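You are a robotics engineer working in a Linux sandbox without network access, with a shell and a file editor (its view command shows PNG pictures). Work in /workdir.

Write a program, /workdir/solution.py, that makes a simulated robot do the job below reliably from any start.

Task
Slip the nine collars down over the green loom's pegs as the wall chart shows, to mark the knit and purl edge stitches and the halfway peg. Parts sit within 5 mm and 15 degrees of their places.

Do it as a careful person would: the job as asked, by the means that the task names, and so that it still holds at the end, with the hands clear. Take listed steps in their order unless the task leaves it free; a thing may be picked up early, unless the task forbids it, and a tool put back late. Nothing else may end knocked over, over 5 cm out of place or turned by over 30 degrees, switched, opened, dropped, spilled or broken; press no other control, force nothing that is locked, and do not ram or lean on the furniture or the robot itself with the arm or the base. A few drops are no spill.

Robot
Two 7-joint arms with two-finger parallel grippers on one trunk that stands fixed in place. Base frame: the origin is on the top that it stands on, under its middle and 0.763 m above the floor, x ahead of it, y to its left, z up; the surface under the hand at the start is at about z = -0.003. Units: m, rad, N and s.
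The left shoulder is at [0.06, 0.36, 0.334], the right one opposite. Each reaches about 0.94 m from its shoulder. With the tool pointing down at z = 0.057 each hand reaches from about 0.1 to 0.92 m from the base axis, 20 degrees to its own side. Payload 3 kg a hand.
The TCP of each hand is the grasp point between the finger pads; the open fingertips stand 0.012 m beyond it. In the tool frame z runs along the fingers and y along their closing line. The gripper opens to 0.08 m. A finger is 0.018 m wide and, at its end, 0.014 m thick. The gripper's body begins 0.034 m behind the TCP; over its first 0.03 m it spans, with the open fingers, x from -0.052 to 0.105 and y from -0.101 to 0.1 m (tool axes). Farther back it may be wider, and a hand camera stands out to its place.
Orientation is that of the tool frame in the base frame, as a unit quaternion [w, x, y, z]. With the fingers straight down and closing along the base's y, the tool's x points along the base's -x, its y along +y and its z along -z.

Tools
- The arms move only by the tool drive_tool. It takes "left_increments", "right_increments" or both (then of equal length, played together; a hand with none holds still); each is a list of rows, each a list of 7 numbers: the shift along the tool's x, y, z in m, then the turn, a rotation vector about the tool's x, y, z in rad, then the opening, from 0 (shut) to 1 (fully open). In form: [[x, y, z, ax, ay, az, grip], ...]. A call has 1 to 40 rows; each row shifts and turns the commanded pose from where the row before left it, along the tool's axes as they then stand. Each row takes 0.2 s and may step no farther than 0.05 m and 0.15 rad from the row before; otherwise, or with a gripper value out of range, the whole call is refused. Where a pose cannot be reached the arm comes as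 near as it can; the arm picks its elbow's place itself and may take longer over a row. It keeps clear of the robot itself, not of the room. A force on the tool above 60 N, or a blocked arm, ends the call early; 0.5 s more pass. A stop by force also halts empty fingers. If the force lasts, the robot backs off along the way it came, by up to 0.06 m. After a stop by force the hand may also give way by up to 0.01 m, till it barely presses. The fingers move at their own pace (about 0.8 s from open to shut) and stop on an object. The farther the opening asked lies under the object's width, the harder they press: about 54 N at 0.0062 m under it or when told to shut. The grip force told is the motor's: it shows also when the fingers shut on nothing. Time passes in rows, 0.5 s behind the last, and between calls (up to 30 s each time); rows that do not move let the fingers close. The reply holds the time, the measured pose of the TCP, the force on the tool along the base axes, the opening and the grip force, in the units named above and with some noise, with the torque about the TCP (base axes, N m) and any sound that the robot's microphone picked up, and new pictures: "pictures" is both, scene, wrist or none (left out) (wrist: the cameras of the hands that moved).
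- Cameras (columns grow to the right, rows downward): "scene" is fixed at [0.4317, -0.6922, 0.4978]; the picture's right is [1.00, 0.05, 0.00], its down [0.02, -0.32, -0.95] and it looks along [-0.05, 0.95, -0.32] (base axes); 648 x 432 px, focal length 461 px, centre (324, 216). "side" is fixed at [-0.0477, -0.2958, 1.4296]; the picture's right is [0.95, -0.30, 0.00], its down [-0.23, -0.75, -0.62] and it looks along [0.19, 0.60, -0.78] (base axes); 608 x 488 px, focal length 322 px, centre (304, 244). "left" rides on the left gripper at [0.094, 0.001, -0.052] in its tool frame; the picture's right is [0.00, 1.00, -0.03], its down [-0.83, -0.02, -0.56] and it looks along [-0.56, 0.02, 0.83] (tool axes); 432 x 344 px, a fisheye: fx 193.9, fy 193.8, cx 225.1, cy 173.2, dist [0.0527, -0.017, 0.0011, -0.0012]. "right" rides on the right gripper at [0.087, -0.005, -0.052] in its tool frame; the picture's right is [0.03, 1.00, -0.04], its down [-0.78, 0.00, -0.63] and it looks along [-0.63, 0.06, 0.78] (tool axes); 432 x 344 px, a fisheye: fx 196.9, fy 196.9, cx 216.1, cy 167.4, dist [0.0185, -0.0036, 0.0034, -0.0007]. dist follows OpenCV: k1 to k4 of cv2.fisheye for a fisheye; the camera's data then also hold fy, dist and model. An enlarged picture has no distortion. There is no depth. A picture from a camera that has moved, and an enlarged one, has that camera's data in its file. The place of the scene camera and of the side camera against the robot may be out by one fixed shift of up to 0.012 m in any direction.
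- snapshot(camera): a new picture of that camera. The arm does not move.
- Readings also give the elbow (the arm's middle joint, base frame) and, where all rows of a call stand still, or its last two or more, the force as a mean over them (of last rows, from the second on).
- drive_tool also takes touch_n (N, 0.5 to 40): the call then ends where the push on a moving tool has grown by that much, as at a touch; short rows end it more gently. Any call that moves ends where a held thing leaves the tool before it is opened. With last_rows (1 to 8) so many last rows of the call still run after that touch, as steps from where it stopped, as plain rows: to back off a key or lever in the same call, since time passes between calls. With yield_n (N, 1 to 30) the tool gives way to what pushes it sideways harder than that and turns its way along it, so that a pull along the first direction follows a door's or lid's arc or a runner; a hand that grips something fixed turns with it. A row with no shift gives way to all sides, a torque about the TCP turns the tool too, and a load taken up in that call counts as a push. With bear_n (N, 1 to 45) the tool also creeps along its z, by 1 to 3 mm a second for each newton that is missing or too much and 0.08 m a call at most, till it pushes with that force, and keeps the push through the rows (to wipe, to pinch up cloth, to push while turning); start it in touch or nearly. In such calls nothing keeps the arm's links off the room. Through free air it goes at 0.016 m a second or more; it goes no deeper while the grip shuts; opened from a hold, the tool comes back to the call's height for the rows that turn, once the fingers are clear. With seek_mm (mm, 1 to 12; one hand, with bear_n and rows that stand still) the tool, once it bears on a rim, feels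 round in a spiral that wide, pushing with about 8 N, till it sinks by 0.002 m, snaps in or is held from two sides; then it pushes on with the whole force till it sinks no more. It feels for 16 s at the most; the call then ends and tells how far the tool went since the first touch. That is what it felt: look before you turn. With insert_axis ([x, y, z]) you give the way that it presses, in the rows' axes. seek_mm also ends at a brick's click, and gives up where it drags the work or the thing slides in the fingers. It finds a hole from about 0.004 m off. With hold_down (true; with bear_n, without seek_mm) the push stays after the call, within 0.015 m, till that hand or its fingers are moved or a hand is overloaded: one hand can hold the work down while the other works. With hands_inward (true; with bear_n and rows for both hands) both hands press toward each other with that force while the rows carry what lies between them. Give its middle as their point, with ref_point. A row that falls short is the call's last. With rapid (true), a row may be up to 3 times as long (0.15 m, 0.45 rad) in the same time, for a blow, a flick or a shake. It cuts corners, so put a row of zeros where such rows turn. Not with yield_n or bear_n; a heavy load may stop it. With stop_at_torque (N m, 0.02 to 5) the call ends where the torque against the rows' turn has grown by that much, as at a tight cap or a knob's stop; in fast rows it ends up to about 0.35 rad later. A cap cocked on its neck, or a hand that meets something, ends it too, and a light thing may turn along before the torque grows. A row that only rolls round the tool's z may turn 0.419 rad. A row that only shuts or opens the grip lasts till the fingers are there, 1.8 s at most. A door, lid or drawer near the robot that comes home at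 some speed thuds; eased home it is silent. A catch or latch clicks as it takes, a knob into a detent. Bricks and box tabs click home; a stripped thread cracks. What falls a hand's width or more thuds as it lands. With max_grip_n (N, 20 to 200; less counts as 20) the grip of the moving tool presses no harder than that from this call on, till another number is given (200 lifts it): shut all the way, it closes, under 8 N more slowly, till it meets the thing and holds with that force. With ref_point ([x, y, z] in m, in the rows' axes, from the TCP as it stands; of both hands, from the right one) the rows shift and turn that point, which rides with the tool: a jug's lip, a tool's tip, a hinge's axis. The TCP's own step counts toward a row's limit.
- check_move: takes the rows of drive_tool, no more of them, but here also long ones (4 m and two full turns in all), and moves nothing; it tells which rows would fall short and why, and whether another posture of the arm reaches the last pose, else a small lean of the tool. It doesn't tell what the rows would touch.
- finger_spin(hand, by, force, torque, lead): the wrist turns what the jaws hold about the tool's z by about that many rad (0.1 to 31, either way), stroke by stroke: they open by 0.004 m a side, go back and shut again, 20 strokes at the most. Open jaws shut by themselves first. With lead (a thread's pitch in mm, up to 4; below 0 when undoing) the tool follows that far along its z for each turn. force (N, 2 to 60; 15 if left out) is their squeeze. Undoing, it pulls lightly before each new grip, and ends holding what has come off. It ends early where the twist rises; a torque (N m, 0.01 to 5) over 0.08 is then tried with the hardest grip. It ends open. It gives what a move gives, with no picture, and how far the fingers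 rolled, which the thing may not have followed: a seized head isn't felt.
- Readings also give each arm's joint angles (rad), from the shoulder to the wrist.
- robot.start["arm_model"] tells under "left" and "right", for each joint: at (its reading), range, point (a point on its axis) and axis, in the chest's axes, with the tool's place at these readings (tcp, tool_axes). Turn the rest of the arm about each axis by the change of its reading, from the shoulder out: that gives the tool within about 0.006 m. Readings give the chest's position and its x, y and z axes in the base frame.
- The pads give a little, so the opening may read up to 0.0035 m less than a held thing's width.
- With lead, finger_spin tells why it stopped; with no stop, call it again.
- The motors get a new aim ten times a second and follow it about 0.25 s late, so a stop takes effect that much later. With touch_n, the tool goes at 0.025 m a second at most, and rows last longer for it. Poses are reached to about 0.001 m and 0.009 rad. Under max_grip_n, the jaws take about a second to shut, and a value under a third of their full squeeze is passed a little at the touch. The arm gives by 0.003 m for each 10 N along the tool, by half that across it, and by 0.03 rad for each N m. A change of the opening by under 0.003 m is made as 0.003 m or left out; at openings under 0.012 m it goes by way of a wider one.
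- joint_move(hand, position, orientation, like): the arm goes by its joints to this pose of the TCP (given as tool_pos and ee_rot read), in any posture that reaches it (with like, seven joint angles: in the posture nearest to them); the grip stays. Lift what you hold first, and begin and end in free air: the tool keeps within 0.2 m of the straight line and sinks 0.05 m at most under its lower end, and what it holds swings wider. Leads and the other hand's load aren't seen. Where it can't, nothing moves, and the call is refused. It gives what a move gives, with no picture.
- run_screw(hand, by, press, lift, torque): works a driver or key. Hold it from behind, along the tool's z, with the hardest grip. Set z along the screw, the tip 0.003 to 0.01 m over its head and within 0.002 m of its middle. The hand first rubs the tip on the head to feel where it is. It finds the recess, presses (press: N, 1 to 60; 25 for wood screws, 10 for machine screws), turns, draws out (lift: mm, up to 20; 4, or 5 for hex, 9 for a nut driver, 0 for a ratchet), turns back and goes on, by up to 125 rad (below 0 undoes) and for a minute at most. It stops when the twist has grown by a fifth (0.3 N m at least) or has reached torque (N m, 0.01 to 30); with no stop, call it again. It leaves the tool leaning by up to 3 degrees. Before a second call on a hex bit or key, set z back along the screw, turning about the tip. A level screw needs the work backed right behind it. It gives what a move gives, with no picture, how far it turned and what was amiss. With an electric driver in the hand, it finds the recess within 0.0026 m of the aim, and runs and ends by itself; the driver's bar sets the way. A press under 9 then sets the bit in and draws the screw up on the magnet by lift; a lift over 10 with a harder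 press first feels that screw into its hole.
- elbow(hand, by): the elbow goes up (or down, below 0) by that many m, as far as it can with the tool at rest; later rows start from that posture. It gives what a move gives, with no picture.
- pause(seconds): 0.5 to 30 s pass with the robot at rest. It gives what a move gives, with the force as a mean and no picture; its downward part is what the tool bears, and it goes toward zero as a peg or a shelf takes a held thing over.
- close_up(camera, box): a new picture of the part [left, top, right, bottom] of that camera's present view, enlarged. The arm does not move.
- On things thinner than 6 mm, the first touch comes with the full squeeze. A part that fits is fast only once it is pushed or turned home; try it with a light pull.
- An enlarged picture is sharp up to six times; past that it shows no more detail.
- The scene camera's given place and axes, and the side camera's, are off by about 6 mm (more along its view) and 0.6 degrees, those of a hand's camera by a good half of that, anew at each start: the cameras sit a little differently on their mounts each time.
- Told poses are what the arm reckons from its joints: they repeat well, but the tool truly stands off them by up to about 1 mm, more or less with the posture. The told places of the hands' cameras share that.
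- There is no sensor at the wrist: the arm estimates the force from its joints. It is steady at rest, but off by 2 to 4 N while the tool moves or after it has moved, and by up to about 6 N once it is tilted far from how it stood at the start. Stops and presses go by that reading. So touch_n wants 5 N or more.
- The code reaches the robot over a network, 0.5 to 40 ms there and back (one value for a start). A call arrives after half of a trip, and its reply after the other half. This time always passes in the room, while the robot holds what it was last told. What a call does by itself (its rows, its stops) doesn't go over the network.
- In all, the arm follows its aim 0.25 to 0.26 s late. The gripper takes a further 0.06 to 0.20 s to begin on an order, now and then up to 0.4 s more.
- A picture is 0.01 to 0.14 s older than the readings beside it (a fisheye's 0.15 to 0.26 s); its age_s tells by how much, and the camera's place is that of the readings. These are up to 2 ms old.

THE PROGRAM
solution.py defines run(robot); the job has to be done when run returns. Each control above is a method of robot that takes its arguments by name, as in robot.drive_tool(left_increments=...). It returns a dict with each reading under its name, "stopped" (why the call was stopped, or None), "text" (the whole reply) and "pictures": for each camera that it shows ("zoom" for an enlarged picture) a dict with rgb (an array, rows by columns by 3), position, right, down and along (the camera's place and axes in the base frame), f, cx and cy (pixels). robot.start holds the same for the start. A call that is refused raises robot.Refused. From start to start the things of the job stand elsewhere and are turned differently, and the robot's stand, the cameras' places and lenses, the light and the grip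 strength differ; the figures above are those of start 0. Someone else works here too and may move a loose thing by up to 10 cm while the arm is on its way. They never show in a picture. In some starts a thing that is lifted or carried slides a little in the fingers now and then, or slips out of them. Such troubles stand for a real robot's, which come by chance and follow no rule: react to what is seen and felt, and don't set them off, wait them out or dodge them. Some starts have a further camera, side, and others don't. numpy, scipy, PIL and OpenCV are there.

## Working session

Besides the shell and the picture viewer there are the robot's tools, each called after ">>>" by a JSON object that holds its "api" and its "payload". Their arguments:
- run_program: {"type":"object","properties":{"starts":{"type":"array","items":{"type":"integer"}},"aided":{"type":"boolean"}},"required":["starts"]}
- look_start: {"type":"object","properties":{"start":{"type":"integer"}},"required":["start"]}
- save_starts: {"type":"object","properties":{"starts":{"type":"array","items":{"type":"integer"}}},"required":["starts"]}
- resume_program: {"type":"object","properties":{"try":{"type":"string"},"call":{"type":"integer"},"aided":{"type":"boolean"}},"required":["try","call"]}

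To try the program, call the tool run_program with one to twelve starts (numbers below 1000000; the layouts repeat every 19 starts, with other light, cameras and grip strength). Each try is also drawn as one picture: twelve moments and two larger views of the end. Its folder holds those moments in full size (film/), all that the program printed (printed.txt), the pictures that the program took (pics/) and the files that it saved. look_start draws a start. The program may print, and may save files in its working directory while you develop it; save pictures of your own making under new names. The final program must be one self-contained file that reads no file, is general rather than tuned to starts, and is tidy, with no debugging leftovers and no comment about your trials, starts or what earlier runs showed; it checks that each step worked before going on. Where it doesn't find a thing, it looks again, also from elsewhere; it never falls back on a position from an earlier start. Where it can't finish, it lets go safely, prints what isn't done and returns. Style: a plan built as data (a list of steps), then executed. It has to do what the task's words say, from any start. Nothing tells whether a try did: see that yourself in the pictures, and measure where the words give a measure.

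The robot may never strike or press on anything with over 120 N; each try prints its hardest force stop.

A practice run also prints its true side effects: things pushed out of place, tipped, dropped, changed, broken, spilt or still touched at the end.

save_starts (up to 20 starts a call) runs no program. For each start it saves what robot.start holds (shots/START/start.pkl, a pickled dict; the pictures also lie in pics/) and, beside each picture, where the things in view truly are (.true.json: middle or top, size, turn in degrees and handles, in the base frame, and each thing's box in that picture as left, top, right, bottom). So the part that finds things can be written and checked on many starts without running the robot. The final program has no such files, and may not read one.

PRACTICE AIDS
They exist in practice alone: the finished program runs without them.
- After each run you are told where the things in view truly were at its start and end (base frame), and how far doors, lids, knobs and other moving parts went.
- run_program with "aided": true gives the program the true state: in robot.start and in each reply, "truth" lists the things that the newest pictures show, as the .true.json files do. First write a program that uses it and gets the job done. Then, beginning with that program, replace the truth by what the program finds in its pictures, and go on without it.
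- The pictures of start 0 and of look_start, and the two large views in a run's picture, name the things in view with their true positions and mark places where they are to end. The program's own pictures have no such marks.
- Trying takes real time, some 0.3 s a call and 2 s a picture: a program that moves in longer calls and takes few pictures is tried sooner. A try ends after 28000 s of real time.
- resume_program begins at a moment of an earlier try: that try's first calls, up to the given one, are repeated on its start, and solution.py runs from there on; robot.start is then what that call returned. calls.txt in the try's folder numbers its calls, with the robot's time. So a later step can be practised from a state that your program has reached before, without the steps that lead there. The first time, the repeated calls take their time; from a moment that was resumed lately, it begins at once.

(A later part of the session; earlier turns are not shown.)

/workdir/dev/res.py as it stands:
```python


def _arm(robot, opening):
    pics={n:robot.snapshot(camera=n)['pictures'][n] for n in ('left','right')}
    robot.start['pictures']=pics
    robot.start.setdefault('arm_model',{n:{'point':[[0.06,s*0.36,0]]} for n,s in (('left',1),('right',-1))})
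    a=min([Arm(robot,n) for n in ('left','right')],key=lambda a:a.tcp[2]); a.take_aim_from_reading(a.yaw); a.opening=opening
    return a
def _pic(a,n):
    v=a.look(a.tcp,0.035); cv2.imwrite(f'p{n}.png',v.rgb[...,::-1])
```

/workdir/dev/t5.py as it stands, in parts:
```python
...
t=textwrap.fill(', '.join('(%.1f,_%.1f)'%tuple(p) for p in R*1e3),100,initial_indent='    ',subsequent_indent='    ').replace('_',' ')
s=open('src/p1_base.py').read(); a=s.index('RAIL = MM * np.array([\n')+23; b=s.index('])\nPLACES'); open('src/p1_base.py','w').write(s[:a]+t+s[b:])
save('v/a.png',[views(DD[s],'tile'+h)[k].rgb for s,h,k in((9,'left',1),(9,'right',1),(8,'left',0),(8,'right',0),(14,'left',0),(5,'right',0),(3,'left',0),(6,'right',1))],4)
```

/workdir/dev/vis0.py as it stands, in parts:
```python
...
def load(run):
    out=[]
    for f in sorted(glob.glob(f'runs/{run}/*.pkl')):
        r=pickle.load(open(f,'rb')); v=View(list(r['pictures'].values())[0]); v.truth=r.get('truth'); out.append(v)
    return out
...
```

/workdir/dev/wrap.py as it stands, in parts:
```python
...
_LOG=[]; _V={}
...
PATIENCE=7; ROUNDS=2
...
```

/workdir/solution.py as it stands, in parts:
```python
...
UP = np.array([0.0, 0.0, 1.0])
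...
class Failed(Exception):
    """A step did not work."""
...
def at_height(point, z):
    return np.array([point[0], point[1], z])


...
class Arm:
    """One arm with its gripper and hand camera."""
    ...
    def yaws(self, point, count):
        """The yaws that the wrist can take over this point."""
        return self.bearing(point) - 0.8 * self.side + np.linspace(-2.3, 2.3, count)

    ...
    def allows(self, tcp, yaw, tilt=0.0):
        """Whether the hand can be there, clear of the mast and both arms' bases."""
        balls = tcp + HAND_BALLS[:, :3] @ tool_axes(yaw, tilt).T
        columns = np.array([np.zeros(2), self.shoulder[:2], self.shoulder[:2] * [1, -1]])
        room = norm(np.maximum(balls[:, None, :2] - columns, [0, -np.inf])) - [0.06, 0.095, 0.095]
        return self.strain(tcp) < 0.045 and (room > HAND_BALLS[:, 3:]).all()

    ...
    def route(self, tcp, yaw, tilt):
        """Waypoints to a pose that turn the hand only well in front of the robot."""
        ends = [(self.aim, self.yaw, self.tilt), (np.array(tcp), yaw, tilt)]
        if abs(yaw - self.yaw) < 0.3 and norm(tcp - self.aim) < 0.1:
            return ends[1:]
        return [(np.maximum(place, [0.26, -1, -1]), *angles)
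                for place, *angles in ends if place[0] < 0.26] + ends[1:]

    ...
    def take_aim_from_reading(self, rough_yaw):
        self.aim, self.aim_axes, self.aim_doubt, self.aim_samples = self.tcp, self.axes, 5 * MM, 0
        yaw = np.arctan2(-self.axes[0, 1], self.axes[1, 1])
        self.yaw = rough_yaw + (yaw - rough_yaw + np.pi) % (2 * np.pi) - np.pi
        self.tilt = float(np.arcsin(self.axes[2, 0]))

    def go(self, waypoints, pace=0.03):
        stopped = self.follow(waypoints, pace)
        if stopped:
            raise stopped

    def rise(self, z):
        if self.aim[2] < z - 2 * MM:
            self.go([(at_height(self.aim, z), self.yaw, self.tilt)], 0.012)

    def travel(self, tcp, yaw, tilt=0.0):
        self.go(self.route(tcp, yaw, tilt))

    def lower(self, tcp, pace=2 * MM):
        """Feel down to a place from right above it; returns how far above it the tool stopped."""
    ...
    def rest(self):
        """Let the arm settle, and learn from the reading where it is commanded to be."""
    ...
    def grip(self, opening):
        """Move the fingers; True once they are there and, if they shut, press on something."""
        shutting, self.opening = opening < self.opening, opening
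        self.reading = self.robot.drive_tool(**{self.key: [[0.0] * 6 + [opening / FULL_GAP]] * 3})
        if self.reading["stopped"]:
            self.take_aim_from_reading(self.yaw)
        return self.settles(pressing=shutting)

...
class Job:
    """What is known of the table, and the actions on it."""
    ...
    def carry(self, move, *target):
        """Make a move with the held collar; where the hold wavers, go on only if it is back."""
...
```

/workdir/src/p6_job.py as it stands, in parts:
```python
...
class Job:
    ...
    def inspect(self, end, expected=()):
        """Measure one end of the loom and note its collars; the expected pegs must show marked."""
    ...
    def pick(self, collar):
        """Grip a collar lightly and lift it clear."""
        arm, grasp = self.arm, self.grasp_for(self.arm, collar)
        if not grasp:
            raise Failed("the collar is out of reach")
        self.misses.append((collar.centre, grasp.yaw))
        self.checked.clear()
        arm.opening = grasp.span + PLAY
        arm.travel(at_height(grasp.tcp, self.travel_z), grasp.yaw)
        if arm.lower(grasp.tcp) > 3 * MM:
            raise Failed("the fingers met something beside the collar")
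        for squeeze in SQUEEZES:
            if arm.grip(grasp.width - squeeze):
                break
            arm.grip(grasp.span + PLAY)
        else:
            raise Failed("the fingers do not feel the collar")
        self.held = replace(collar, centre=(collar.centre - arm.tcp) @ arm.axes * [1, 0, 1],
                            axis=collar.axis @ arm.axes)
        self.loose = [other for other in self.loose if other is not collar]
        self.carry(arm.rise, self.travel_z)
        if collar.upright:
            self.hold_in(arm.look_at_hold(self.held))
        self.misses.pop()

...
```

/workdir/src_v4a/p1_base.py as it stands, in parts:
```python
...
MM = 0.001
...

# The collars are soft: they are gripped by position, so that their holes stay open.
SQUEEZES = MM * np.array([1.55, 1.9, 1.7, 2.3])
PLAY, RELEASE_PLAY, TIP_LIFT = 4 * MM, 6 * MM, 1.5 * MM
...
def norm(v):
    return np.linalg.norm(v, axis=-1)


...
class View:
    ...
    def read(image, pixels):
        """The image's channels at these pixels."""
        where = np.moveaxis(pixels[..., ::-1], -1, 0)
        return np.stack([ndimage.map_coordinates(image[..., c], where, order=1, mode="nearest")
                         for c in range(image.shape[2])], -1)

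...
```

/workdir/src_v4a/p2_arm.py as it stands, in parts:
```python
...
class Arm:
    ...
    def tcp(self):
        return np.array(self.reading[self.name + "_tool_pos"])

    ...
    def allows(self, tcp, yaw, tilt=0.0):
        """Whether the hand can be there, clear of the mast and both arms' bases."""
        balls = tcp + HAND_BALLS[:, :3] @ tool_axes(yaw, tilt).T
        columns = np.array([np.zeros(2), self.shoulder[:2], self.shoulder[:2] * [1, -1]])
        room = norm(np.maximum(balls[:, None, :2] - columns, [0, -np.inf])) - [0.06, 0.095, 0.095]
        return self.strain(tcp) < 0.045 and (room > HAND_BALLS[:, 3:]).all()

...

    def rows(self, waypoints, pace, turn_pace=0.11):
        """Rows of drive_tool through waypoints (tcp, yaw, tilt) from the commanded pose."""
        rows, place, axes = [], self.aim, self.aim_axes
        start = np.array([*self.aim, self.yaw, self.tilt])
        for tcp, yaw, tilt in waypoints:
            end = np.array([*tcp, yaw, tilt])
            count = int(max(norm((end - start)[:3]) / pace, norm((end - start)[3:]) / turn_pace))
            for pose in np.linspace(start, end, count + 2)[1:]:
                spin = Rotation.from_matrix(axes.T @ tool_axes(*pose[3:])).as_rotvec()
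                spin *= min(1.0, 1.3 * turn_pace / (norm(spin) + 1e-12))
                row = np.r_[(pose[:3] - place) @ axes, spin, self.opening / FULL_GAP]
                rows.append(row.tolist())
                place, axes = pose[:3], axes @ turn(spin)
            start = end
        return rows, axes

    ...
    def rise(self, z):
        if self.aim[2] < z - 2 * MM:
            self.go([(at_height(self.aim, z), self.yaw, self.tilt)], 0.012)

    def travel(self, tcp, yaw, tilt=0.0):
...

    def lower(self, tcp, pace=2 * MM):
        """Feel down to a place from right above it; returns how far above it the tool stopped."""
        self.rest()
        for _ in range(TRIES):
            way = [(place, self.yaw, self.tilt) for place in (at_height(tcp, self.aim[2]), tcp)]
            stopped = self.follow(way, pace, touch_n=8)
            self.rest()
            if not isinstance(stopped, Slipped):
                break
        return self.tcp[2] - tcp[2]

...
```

>>> {"api": "resume_program", "payload": {"try": "068_start155", "call": 423}}

```text
start 155: the program ran to its end; ended at 517 s after 22 calls; force stops 0; side effects: none; picture: runs/069_start155/film.png
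truly, at the start (base frame, m): serpentine knitting loom middle [0.376, 0.052, 0.014], turned -87.0 degrees; purl peg collar middle [0.248, -0.06, 0.012], turned -29.0 degrees; knit peg collar middle [0.257, -0.092, 0.012], turned -23.0 degrees; bead jar lid middle [0.716, -0.247, 0.086], turned -111.0 degrees; bead jar middle [0.716, -0.247, 0.044], turned -111.0 degrees; lamp key middle [0.499, -0.239, 0.01], slid to -0.0 (shut 0.0, open 0.001); leftover yarn middle [0.645, -0.415, 0.016]; spot key middle [0.482, -0.253, 0.01], slid to -0.0 (shut 0.0, open 0.001); lamp remote middle [0.502, -0.235, 0.003], turned -141.0 degrees; pencil middle [0.642, 0.059, 0.001], turned -6.0 degrees; pattern sheet middle [0.644, 0.221, -0.003], its own corners [[0.559, 0.317, -0.003], [0.582, 0.108, -0.003], [0.729, 0.124, -0.003], [0.706, 0.333, -0.003]], 100% lying open; crochet hook middle [0.637, -0.116, 0.001], turned -83.0 degrees; hook pot middle [0.697, -0.017, 0.043], turned -90.0 degrees; notions dish middle [0.747, -0.139, 0.013], turned -87.0 degrees; winder spindle middle [0.689, -0.573, 0.077], turned to 0.0 degrees (shut 0.0, open 360.0); crochet hook middle [0.574, -0.049, 0.0], turned -107.0 degrees
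truly, at the end (base frame, m): serpentine knitting loom middle [0.377, 0.052, 0.014], turned -87.0 degrees; purl peg collar middle [0.188, -0.109, 0.001], turned -178.0 degrees; knit peg collar middle [0.103, -0.199, 0.003], turned -93.0 degrees; coil stitch marker middle [0.221, -0.245, -0.002], turned -58.0 degrees; ring stitch marker middle [0.212, -0.302, -0.002], turned -54.0 degrees; collar stand middle [0.232, -0.075, 0.008], turned -92.0 degrees; ring stitch marker middle [0.267, -0.297, -0.002], turned -68.0 degrees; ring stitch marker middle [0.305, -0.301, -0.002], turned 10.0 degrees; knitted swatch middle [0.327, -0.424, 0.002], its own corners [[0.22, -0.334, 0.002], [0.229, -0.52, 0.003], [0.426, -0.511, 0.002], [0.417, -0.325, 0.002]], 100% lying open; spot key middle [0.482, -0.253, 0.01], slid to -0.0 (shut 0.0, open 0.001); lamp key middle [0.499, -0.239, 0.01], slid to -0.0 (shut 0.0, open 0.001); lamp remote middle [0.502, -0.235, 0.003], turned -141.0 degrees; yarn scale middle [0.361, -0.657, 0.006], turned -97.0 degrees; yarn scale tare button middle [0.269, -0.701, 0.016], slid to -0.0 (shut 0.0, open 0.002)
truly, parts that move: lamp key slides from 0 (shut) to 1 (open) mm: -0 at the start, -0 to -0 on the way, -0 at the end; spot key slides from 0 (shut) to 1 (open) mm: -0 at the start, -0 to -0 on the way, -0 at the end; winder spindle turns from 0 (shut) to 360 (open) degrees: 0 at the start, 0 to 0 on the way, 0 at the end; yarn scale tare button slides from 0 (shut) to 2 (open) mm: -0 at the start, -0 to -0 on the way, -0 at the end
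 short by 0.053 m and 0.0 rad; no clear posture 
-4.3 False left hand would fall short: row 9, 10 (row 9: the arm would meet the robot's body; short by 0.053 m and 0.0 rad; no clear posture 
-3.99 False left hand would fall short: row 8, 9 (row 8: the arm would meet the robot's body; short by 0.09 m and 0.0 rad; no clear posture re
-3.68 False left hand would fall short: row 8, 9 (row 8: the arm would meet the robot's body; short by 0.09 m and 0.0 rad; no clear posture re
-3.38 False left hand would fall short: row 7, 8 (row 7: the arm would meet the robot's body; short by 0.081 m and 0.0 rad; no clear posture r
-3.07 False left hand would fall short: row 7, 8 (row 7: the arm would meet the robot's body; short by 0.059 m and 0.0 rad; no clear posture r
-2.76 False left hand would fall short: row 6, 7 (row 6: the arm would meet the other arm; short by 0.043 m and 0.0 rad; no clear posture reac
-2.46 True left hand would fall short: row 6, 7 (row 6: the arm would meet the other arm; short by 0.043 m and 0.0 rad; no clear posture reac
-2.15 True left hand would fall short: row 5 (row 5: the arm would meet the other arm; short by 0.043 m and 0.0 rad; another posture of the a
-1.84 True left hand would fall short: row 5 (row 5: the arm would meet the other arm; short by 0.044 m and 0.0 rad; another posture of the a
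-1.54 True left hand would fall short: row 4 (row 4: the arm would meet the other arm; short by 0.044 m and 0.0 rad; another posture of the a
-1.23 True left hand would fall short: row 4 (row 4: the arm would meet the other arm; short by 0.044 m and 0.0 rad; another posture of the a
-0.92 False left hand would fall short: row 3, 4 (row 3: the arm would meet the robot's body; short by 0.086 m and 0.0 rad; no clear posture r
-0.62 False left hand would fall short: row 3, 4 (row 3: the arm would meet the robot's body; short by 0.094 m and 0.0 rad; no clear posture r
-0.31 False left hand would fall short: row 3, 4 (row 3: the arm would meet the robot's body; short by 0.085 m and 0.0 rad; no clear posture r
-0.0 False left hand would fall short: row 3, 4 (row 3: the arm would meet the robot's body; short by 0.063 m and 0.0 rad; no clear posture r
the arm fell short [ 0.142 -0.198  0.054] -1.5042967194925272 [0.642, 0.723, 0.754, 2.093, -0.834, 0.66, 0.468] _elbow: [-0.0339, -0.353, 0.647]
left joints allow a turn about the tool's z of: [1.396, -0.349]
chest position: [-0.0001, -0.0, 0.3339]
chest axes: [[1.0, 0.0, 0.0], [0.0, 1.0, 0.0], [0.0, 0.0, 1.0]]
```

View /workdir/v/b.png

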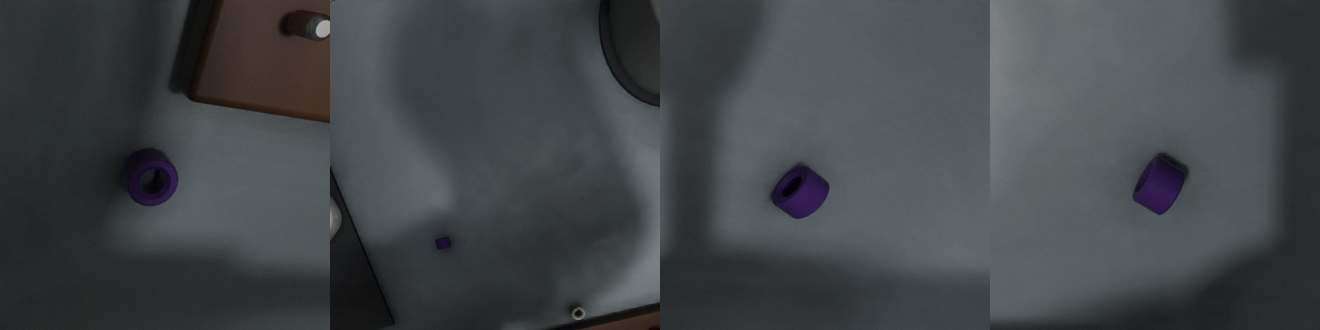

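```bash
cd /workdir && head -c 1300 runs/069_start155/printed.txt; cat src/p*.py dev/res.py > solution.py; cat >> solution.py <<'E'
def run(robot):
    import re
    np.set_printoptions(precision=3,suppress=True)
    r=robot.pause(seconds=0.5); robot.start.update({k:v for k,v in r.items() if k!='pictures'})
    a=_arm(robot,0.02); b=Arm(robot,'right'); b.take_aim_from_reading(b.yaw)
    c=np.array([.103,-.199,.013])
    def chk(poses):
        rows,_=a.rows(a.route(*poses[0])+poses[1:],pace=.2,turn_pace=.6)
        return robot.check_move(**{a.key:rows})['text']
    def code(t):
        if 'fall short' not in t: return '.'
        k='O' if 'other arm' in t else 'B' if 'body' in t else 'X'
        return k.lower() if 'another posture' in t else k
    def table(tag):
        print(tag,a.reading['left_joint angles'],a.reading['right_joint angles'])
        print('  '+' '.join(f'z{z}:'+''.join(code(chk([(at_height(c,z),y,0.)])) for y in (-2.4,-2.1,-1.8,-1.5,-1.2)) for z in (.013,.03,.056)))
    a.travel(np.array([.2,-.2,.07]),-1.6); table('as is')
    for by in (0.1,-0.05,-0.05):
        a.reading=robot.elbow(hand='left',by=by); table(f'elbow {by}')
    a.reading=robot.elbow(hand='left',by=.1)
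    b.travel(np.array([.2,-.72,.45]),-1.2); a.reading=b.reading; table('park2')
    b.go([(np.array([.06,-.74,.45]),-1.57,0.)]); a.reading=b.reading; table('park3')
E
```

```text
left [0.389 0.101 0.279] 0.00342872240723624 [-0.185, -0.093, 0.724, 2.257, 0.314, 1.407, 0.4]
[Collar(centre=array([ 0.098, -0.201,  0.002]), axis=array([0.043, 0.075, 0.996]), scale=0.96, colour='purple', match=0.6061033804134962), Collar(centre=array([ 0.055, -0.314,  0.002]), axis=array([-0.746,  0.666, -0.006]), scale=0.96, colour='white', match=0.36729545765526056)]
Grasp(tcp=array([ 0.098, -0.199,  0.012]), yaw=np.float64(-1.5023706136276225), span=0.011519999999999999, width=0.011519999999999999, merit=np.float64(0.003), firm=True)
left hand would fall short: row 4 (row 4: the arm would meet the other arm; short by 0.044 m and 0.0 rad; another posture of the arm reaches the last pose)
-4.6 False left hand would fall short: row 9, 10 (row 9: the arm would meet the robot's body; short by 0.053 m and 0.0 rad; no clear posture 
-4.3 False left hand would fall short: row 9, 10 (row 9: the arm would meet the robot's body; short by 0.053 m and 0.0 rad; no clear posture 
-3.99 False left hand would fall short: row 8, 9 (row 8: the arm would meet the robot's body; short by 0.09 m and 0.0 rad; no clear posture re
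-3.68 False left hand would fall short: row 8, 9 (row 8: the arm would meet the robot's body; short by 0.09 m and 0.0 rad; no clear posture re
-3.38 False left hand would 
```

>>> {"api": "resume_program", "payload": {"try": "068_start155", "call": 423}}

```text
start 155: the program ran to its end; ended at 525 s after 100 calls; force stops 0; side effects: none; picture: runs/070_start155/film.png
truly, at the start (base frame, m): serpentine knitting loom middle [0.376, 0.052, 0.014], turned -87.0 degrees; purl peg collar middle [0.248, -0.06, 0.012], turned -29.0 degrees; knit peg collar middle [0.257, -0.092, 0.012], turned -23.0 degrees; bead jar lid middle [0.716, -0.247, 0.086], turned -111.0 degrees; bead jar middle [0.716, -0.247, 0.044], turned -111.0 degrees; lamp key middle [0.499, -0.239, 0.01], slid to -0.0 (shut 0.0, open 0.001); leftover yarn middle [0.645, -0.415, 0.016]; spot key middle [0.482, -0.253, 0.01], slid to -0.0 (shut 0.0, open 0.001); lamp remote middle [0.502, -0.235, 0.003], turned -141.0 degrees; pencil middle [0.642, 0.059, 0.001], turned -6.0 degrees; pattern sheet middle [0.644, 0.221, -0.003], its own corners [[0.559, 0.317, -0.003], [0.582, 0.108, -0.003], [0.729, 0.124, -0.003], [0.706, 0.333, -0.003]], 100% lying open; crochet hook middle [0.637, -0.116, 0.001], turned -83.0 degrees; hook pot middle [0.697, -0.017, 0.043], turned -90.0 degrees; notions dish middle [0.747, -0.139, 0.013], turned -87.0 degrees; winder spindle middle [0.689, -0.573, 0.077], turned to 0.0 degrees (shut 0.0, open 360.0); crochet hook middle [0.574, -0.049, 0.0], turned -107.0 degrees
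truly, at the end (base frame, m): serpentine knitting loom middle [0.377, 0.052, 0.014], turned -87.0 degrees; purl peg collar middle [0.188, -0.109, 0.001], turned -178.0 degrees; knit peg collar middle [0.103, -0.199, 0.003], turned -93.0 degrees; collar stand middle [0.232, -0.075, 0.008], turned -92.0 degrees; knitted swatch middle [0.327, -0.424, 0.002], its own corners [[0.22, -0.334, 0.002], [0.229, -0.52, 0.003], [0.426, -0.511, 0.002], [0.417, -0.325, 0.002]], 100% lying open; lamp remote middle [0.502, -0.235, 0.003], turned -141.0 degrees; crochet hook middle [0.574, -0.049, 0.0], turned -107.0 degrees; crochet hook middle [0.637, -0.116, 0.001], turned -83.0 degrees
truly, parts that move: lamp key slides from 0 (shut) to 1 (open) mm: -0 at the start, -0 to -0 on the way, -0 at the end; spot key slides from 0 (shut) to 1 (open) mm: -0 at the start, -0 to -0 on the way, -0 at the end; winder spindle turns from 0 (shut) to 360 (open) degrees: 0 at the start, 0 to 0 on the way, 0 at the end; yarn scale tare button slides from 0 (shut) to 2 (open) mm: -0 at the start, -0 to -0 on the way, -0 at the end
as is [0.534, 0.723, 0.784, 2.054, -0.812, 0.707, 0.255] [-0.344, -0.525, -0.311, 2.262, -0.157, 1.386, 0.218]
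  z0.013:..... z0.03:..... z0.056:OOOOO
elbow 0.1 [1.129, 0.524, 0.187, 2.107, -0.187, 0.531, -0.145] [-0.344, -0.525, -0.311, 2.26, -0.157, 1.386, 0.218]
  z0.013:..... z0.03:..... z0.056:OOOOO
elbow -0.05 [0.456, 0.785, 0.874, 2.044, -0.913, 0.764, 0.309] [-0.344, -0.525, -0.311, 2.262, -0.157, 1.386, 0.218]
  z0.013:..... z0.03:..... z0.056:OOOOO
elbow -0.05 [0.269, 1.023, 1.11, 2.014, -1.189, 0.974, 0.431] [-0.344, -0.525, -0.311, 2.262, -0.157, 1.386, 0.218]
  z0.013:..... z0.03:..... z0.056:OOOOO
park2 [0.925, 0.559, 0.384, 2.096, -0.389, 0.56, -0.009] [-0.581, -0.632, -0.473, 2.295, -0.276, 1.428, 0.264]
  z0.013:..... z0.03:..... z0.056:OOOOO
park3 [0.925, 0.559, 0.384, 2.096, -0.389, 0.56, -0.009] [-0.777, -0.712, -0.588, 2.297, -0.37, 1.473, 0.361]
  z0.013:..... z0.03:..... z0.056:OOOOO
```

```bash
cd /workdir && cat src/p*.py dev/res.py > solution.py; cat >> solution.py <<'E'
def run(robot):
    import pickle
    r=robot.pause(seconds=0.5); robot.start.update({k:v for k,v in r.items() if k!='pictures'})
    a=_arm(robot,0.02)
    a.travel(np.array([.27,-.1,.07]),-2.3); a.rest()
    def chk(poses):
        rows,_=a.rows(poses,pace=.2,turn_pace=.6)
        t=robot.check_move(**{a.key:rows})['text']
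        return '.' if 'fall short' not in t else 'O' if 'other arm' in t else 'B' if 'body' in t else 'X'
    R={}
    for x in (.04,.06,.08,.10,.12,.14,.17,.2):
        for y in np.arange(-.30,.07,.03):
            c=np.array([x,y,0])
            for yaw in a.yaws(c,16):
                R[x,round(y,2),round(yaw,2)]=(bool(a.allows(c+.013*UP,yaw)),*[chk([(np.array([.26,y,.056]),yaw,0.),(c+z*UP,yaw,0.)]) for z in (.013,.032,.06)])
    pickle.dump(R,open('map.pkl','wb'))
E
```

```text
(no output)
```

>>> {"api": "resume_program", "payload": {"try": "068_start155", "call": 423}}

```text
start 155: the program ran to its end; ended at 588 s after 4997 calls; force stops 0; side effects: none; picture: runs/071_start155/film.png
truly, at the start (base frame, m): serpentine knitting loom middle [0.376, 0.052, 0.014], turned -87.0 degrees; purl peg collar middle [0.248, -0.06, 0.012], turned -29.0 degrees; knit peg collar middle [0.257, -0.092, 0.012], turned -23.0 degrees; bead jar lid middle [0.716, -0.247, 0.086], turned -111.0 degrees; bead jar middle [0.716, -0.247, 0.044], turned -111.0 degrees; lamp key middle [0.499, -0.239, 0.01], slid to -0.0 (shut 0.0, open 0.001); leftover yarn middle [0.645, -0.415, 0.016]; spot key middle [0.482, -0.253, 0.01], slid to -0.0 (shut 0.0, open 0.001); lamp remote middle [0.502, -0.235, 0.003], turned -141.0 degrees; pencil middle [0.642, 0.059, 0.001], turned -6.0 degrees; pattern sheet middle [0.644, 0.221, -0.003], its own corners [[0.559, 0.317, -0.003], [0.582, 0.108, -0.003], [0.729, 0.124, -0.003], [0.706, 0.333, -0.003]], 100% lying open; crochet hook middle [0.637, -0.116, 0.001], turned -83.0 degrees; hook pot middle [0.697, -0.017, 0.043], turned -90.0 degrees; notions dish middle [0.747, -0.139, 0.013], turned -87.0 degrees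; winder spindle middle [0.689, -0.573, 0.077], turned to 0.0 degrees (shut 0.0, open 360.0); crochet hook middle [0.574, -0.049, 0.0], turned -107.0 degrees
truly, at the end (base frame, m): serpentine knitting loom middle [0.377, 0.052, 0.014], turned -87.0 degrees; purl peg collar middle [0.188, -0.109, 0.001], turned -178.0 degrees; knit peg collar middle [0.103, -0.199, 0.003], turned -93.0 degrees; collar stand middle [0.232, -0.075, 0.008], turned -92.0 degrees; ring stitch marker middle [0.267, -0.297, -0.002], turned -68.0 degrees; ring stitch marker middle [0.305, -0.301, -0.002], turned 10.0 degrees; ring stitch marker middle [0.212, -0.302, -0.002], turned -54.0 degrees; spot key middle [0.482, -0.253, 0.01], slid to -0.0 (shut 0.0, open 0.001); lamp key middle [0.499, -0.239, 0.01], slid to -0.0 (shut 0.0, open 0.001); lamp remote middle [0.502, -0.235, 0.003], turned -141.0 degrees; crochet hook middle [0.574, -0.049, 0.0], turned -107.0 degrees; knitted swatch middle [0.327, -0.424, 0.002], its own corners [[0.22, -0.334, 0.002], [0.229, -0.52, 0.003], [0.426, -0.511, 0.002], [0.417, -0.325, 0.002]], 100% lying open; crochet hook middle [0.637, -0.116, 0.001], turned -83.0 degrees; pencil middle [0.642, 0.059, 0.001], turned -6.0 degrees; hook pot middle [0.697, -0.017, 0.043], turned -90.0 degrees; yarn scale middle [0.361, -0.657, 0.006], turned -97.0 degrees
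truly, parts that move: lamp key slides from 0 (shut) to 1 (open) mm: -0 at the start, -0 to -0 on the way, -0 at the end; spot key slides from 0 (shut) to 1 (open) mm: -0 at the start, -0 to -0 on the way, -0 at the end; winder spindle turns from 0 (shut) to 360 (open) degrees: 0 at the start, 0 to 0 on the way, 0 at the end; yarn scale tare button slides from 0 (shut) to 2 (open) mm: -0 at the start, -0 to -0 on the way, -0 at the end
```

```bash
cd /workdir && cp solution_v4.py solution.py; python3 - <<'E'
import pickle,glob
R=pickle.load(open(glob.glob('runs/071*/map.pkl')[0],'rb'))
xs=sorted({k[0] for k in R}); ys=sorted({k[1] for k in R})
print('   # allowed & all ok, l allowed & low only, ! allowed & not low, + not allowed but ok, - not allowed, low ok')
print('      ',' '.join(f'{x:<16}' for x in xs))
for y in ys:
    row=[]
    for x in xs:
        s=''
        for k in sorted(k for k in R if k[0]==x and k[1]==y):
            al,a,b,c=R[k]; low=a==b=='.'; hi=low and c=='.'
            s+=('#' if hi else 'l' if low else 'i' if a=='.' else '!') if al else ('+' if hi else '-' if low else '.')
        row.append(s)
    print(f'{y:6.2f}',' '.join(row))
E
```

```text
   # allowed & all ok, l allowed & low only, ! allowed & not low, + not allowed but ok, - not allowed, low ok
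       0.04             0.06             0.08             0.1              0.12             0.14             0.17             0.2             
 -0.30 ................ ................ ................ ................ ................ ................ ................ ................
 -0.27 ................ ................ ................ ................ ................ ................ ................ ....#####.......
 -0.24 ................ ................ ................ ................ ................ ................ ......----...... ....######....#.
 -0.21 ................ ................ ................ ................ ................ ......lllll..... #....######....# #+++#######+.+##
 -0.18 ........ll---... ..-.....lll--... ..-....llll--... .-.....lllll-... .#....######+... +#...#######+..+ ##++########+++# ################
 -0.15 .+##+++++#+++++. .+##+++++#++++++ .+##++++##++++++ +##+++++###+++++ ###++#######+#+# ################ ################ ################
 -0.12 +++++...+++..++. #####+..+++..++. #####+..+#++++++ ######+++##++++# ######+++##+++## #######++###++## ################ ################
 -0.09 ++++......+...+. +++++.....+...+. ++++++....++..++ ######+..+#+..+# ######++++#++++# #######+++##+++# #############+## ################
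 -0.06 ................ .++++........... .+++++.....+...+ +++++++....+...+ +#####+...+++..+ #######++++#++++ ########++##+++# ################
 -0.03 ................ ................ ..++++......+... .++++++.....+... .++++++....++... +######+..+#++++ ########++###+++ ################
 -0.00 ................ ................ ................ ..++++++.....+.. ..++++++....++.. .+######+..+#+.. +#######+++##+++ ################
  0.03 ................ ................ ....+++++.....+. ...++++++....++. ..+++++++....++. .+######++.+++++ +########++###++ ################
  0.06 ................ ......++++...... .....+++++.....+ ....++++++....++ ...+#####+...+++ +++######++++#++ +#########++##++ ################
```

```bash
cd /workdir && cp -r src src_v4 && cd dev && python3 - <<'E'
from ed import sub
import os; os.chdir('/workdir')
import inspect; print(inspect.getsource(sub))
E
cd /workdir && python3 - <<'E'
def sub(f,o,n):
    s=open(f).read(); assert s.count(o)==1,(f,o,s.count(o)); open(f,'w').write(s.replace(o,n))
sub('src/p1_base.py','''
# The collars are soft:''','''
# Within this radius of the other arm's base, the TCP has to stay below this height.
OVERHANG_R, OVERHANG_Z = 195 * MM, 31 * MM

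# The collars are soft:''')
sub('src/p2_arm.py','''        room = norm(np.maximum(balls[:, None, :2] - columns, [0, -np.inf])) - [0.06, 0.095, 0.095]
''','''        radii = np.where(balls[:, 2:] < 0.2, [0.06, 0.095, 0.095], [0.025, 0.095, 0.095])
        room = norm(np.maximum(balls[:, None, :2] - columns, [0, -np.inf])) - radii
''')
sub('src/p2_arm.py','''    def rows(self, waypoints''','''    def way_up(self, tcp, yaw, tilt, z):
        """Waypoints from a pose up to a height, leading out from under the other arm first."""
        ahead, aside, _ = tcp - self.shoulder * [1, -1, 1]
        if np.hypot(ahead, aside) > OVERHANG_R:
            return [(at_height(tcp, z), yaw, tilt)]
        low = at_height(tcp, max(tcp[2], OVERHANG_Z))
        out = low + [np.sqrt(OVERHANG_R ** 2 - aside ** 2) - ahead, 0, 0]
        return [(place, yaw, tilt) for place in (low, out, at_height(out, z))]

    def rows(self, waypoints''')
sub('src/p2_arm.py','''            self.go([(at_height(self.aim, z), self.yaw, self.tilt)], 0.012)
''','''            self.go(self.way_up(self.aim, self.yaw, self.tilt, z), 0.012)
''')
sub('src/p2_arm.py','''    def lower(self, tcp''','''    def approach(self, tcp, yaw, z):
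        """Travel at this height toward a place, and stop right above it."""
        entry, *way_in = reversed(self.way_up(tcp, yaw, 0.0, z))
        self.travel(*entry)
        if way_in:
            self.go(way_in, 0.012)

    def lower(self, tcp''')
sub('src/p6_job.py','''        arm.travel(at_height(grasp.tcp, self.travel_z), grasp.yaw)
        if arm.lower(grasp.tcp)''','''        arm.approach(grasp.tcp, grasp.yaw, self.travel_z)
        if arm.lower(grasp.tcp)''')
import glob,pickle,numpy as np
g={}; exec(''.join(open(f).read() for f in sorted(glob.glob('src/p*.py'))),g)
class Rb: start=pickle.load(open('shots/3/start.pkl','rb'))
a=g['Arm'](Rb,'left')
R=pickle.load(open(glob.glob('runs/071*/map.pkl')[0],'rb'))
xs=sorted({k[0] for k in R}); ys=sorted({k[1] for k in R})
print('      ',' '.join(f'{x:<16}' for x in xs))
for y in ys:
    row=[]
    for x in xs:
        s=''
        for k in sorted(k for k in R if k[0]==x and k[1]==y):
            _,p,b,c=R[k]; low=p==b=='.'; hi=low and c=='.'; al=a.allows(np.array([x,y,.013]),k[2])
            s+=('#' if hi else 'l' if low else 'i' if p=='.' else '!') if al else ('+' if hi else '-' if low else '.')
        row.append(s)
    print(f'{y:6.2f}',' '.join(row))
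E
cat dev/drop.py dev/mid.py
```

```text
def sub(path, old, new):
    s=open('/workdir/src/'+path).read()
    assert s.count(old)==1,(path,s.count(old),old[:60])
    open('/workdir/src/'+path,'w').write(s.replace(old,new))

       0.04             0.06             0.08             0.1              0.12             0.14             0.17             0.2             
 -0.30 ................ ................ ................ ................ ................ ................ ................ ................
 -0.27 ................ ................ ................ ................ ................ ................ ................ ....#####.......
 -0.24 ................ ................ ................ ................ ................ ................ ......----...... ....######....#.
 -0.21 ................ ................ ................ ................ ................ ......lllll..... #....######....# #+++#######+.+##
 -0.18 ........ll---... ..-.....lll--... ..-....llll--... .-.....lllll-... .#....######+... +#...#######+..+ ##++########+++# ################
 -0.15 .+##+++++#+++++. .+##+++++#++++++ .+##++++##++++++ +##+++++###+++++ ###++#######+#+# ################ ################ ################
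 -0.12 ####+...+++..++. #####+..+++..++. #####+..+#++++++ ######+++##++++# ######+++##+++## #######++###++## ################ ################
 -0.09 ###+......+...+. ####+.....+...+. #####+....++..++ ######+..+#+..+# ######++++#++++# #######+++##+++# #############+## ################
 -0.06 ................ .++++........... .+###+.....+...+ +#####+....+...+ +#####+...+++..+ #######++++#++++ ########++##+++# ################
 -0.03 ................ ................ ..++++......+... .+####+.....+... .+#####....++... +######+..+#++++ ########++###+++ ################
 -0.00 ................ ................ ................ ..++###+.....+.. ..+####+....++.. .+######+..+#+.. +#######+++##+++ ################
  0.03 ................ ................ ....+++++.....+. ...+####+....++. ..+#####+....++. .+######++.+++++ +########++###++ ################
  0.06 ................ ......++++...... .....+###+.....+ ....#####+....++ ...+#####+...+++ +++######++++#++ +#########++##++ ################


PATIENCE=9
_so=Job.slip_on; _rng=None; _when=None
def _s(self,peg):
    global _rng,_when
    if _rng is None:
        _rng=np.random.default_rng(int(self.loom.centre[0]*1e7)); _when=set(_rng.choice(list(CHART),2,replace=False))
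    if peg in _when:
        _when.discard(peg); a=self.arm; f=min(_rng.uniform(0,1.4),1)
        p=a.aim+f*(at_height(self.loom.heads[peg],a.aim[2])-a.aim)+at_height(_rng.normal(0,.002,2),0)
        self.carry(a.travel,p,a.yaw); o=a.opening; a.grip(o+.008); a.opening=o
        _LOG.append(['DROP',[p],None,None]); print('drop at',p.round(3))
    _so(self,peg)
Job.slip_on=_s


_so=Job.slip_on; _n=0
def _s(self,peg):
    global _n
    if _n<2:
        _n+=1; a=self.arm; h=self.loom.heads
        rng=np.random.default_rng(int(self.loom.centre[0]*1e7)+_n); k=rng.integers(-3,4)
        p=(h[37+k]+h[106-k])/2+rng.uniform(-.004,.004,3)
        self.carry(a.travel,at_height(p,a.aim[2]),a.yaw); o=a.opening; a.grip(o+.008); a.grip(o)
        _LOG.append(['DROP',[p],None,None])
    _so(self,peg)
Job.slip_on=_s
PLAN=PLAN[8:11]; PATIENCE=10
```

```bash
cd /workdir && cat > dev/near.py <<'E'


_so=Job.slip_on; _n=0
_SP=[[(.103,-.199),(.06,-.185),(.14,-.212),(.085,-.19)],[(.10,0.0),(.085,-.06),(.05,-.10),(.105,.03)],[(.05,-.15),(.09,.19),(.07,.11),(.13,.205)]]
def _s(self,peg):
    global _n
    if _n<3:
        rng=np.random.default_rng(int(self.loom.centre[0]*1e7)+_n); x,y=_SP[_n][rng.integers(4)]; _n+=1; a=self.arm
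        p=np.array([x,y,self.table_z+.0145])
        ys=[w for w in a.yaws(p,47) if a.allows(p,w)]
        if not ys: p[1]*=-1; ys=[w for w in a.yaws(p,47) if a.allows(p,w)]
        if ys:
            w=min(ys,key=lambda w:abs(w-np.median(ys))); back=a.aim.copy(),a.yaw
            self.carry(a.approach,p,w,self.travel_z); a.lower(p); a.grip(a.opening+.01); self.held=None; a.rise(self.travel_z); a.travel(np.array([.3,0,.07]),back[1])
            _LOG.append(['DROP',[p],None,None]); raise Failed(f'{a.name} left it at {p.round(3)}')
    _so(self,peg)
Job.slip_on=_s
PLAN=PLAN[8:11]; PATIENCE=10
E
cat src/p*.py dev/wrap.py dev/near.py > solution.py
```

```text
(no output)
```

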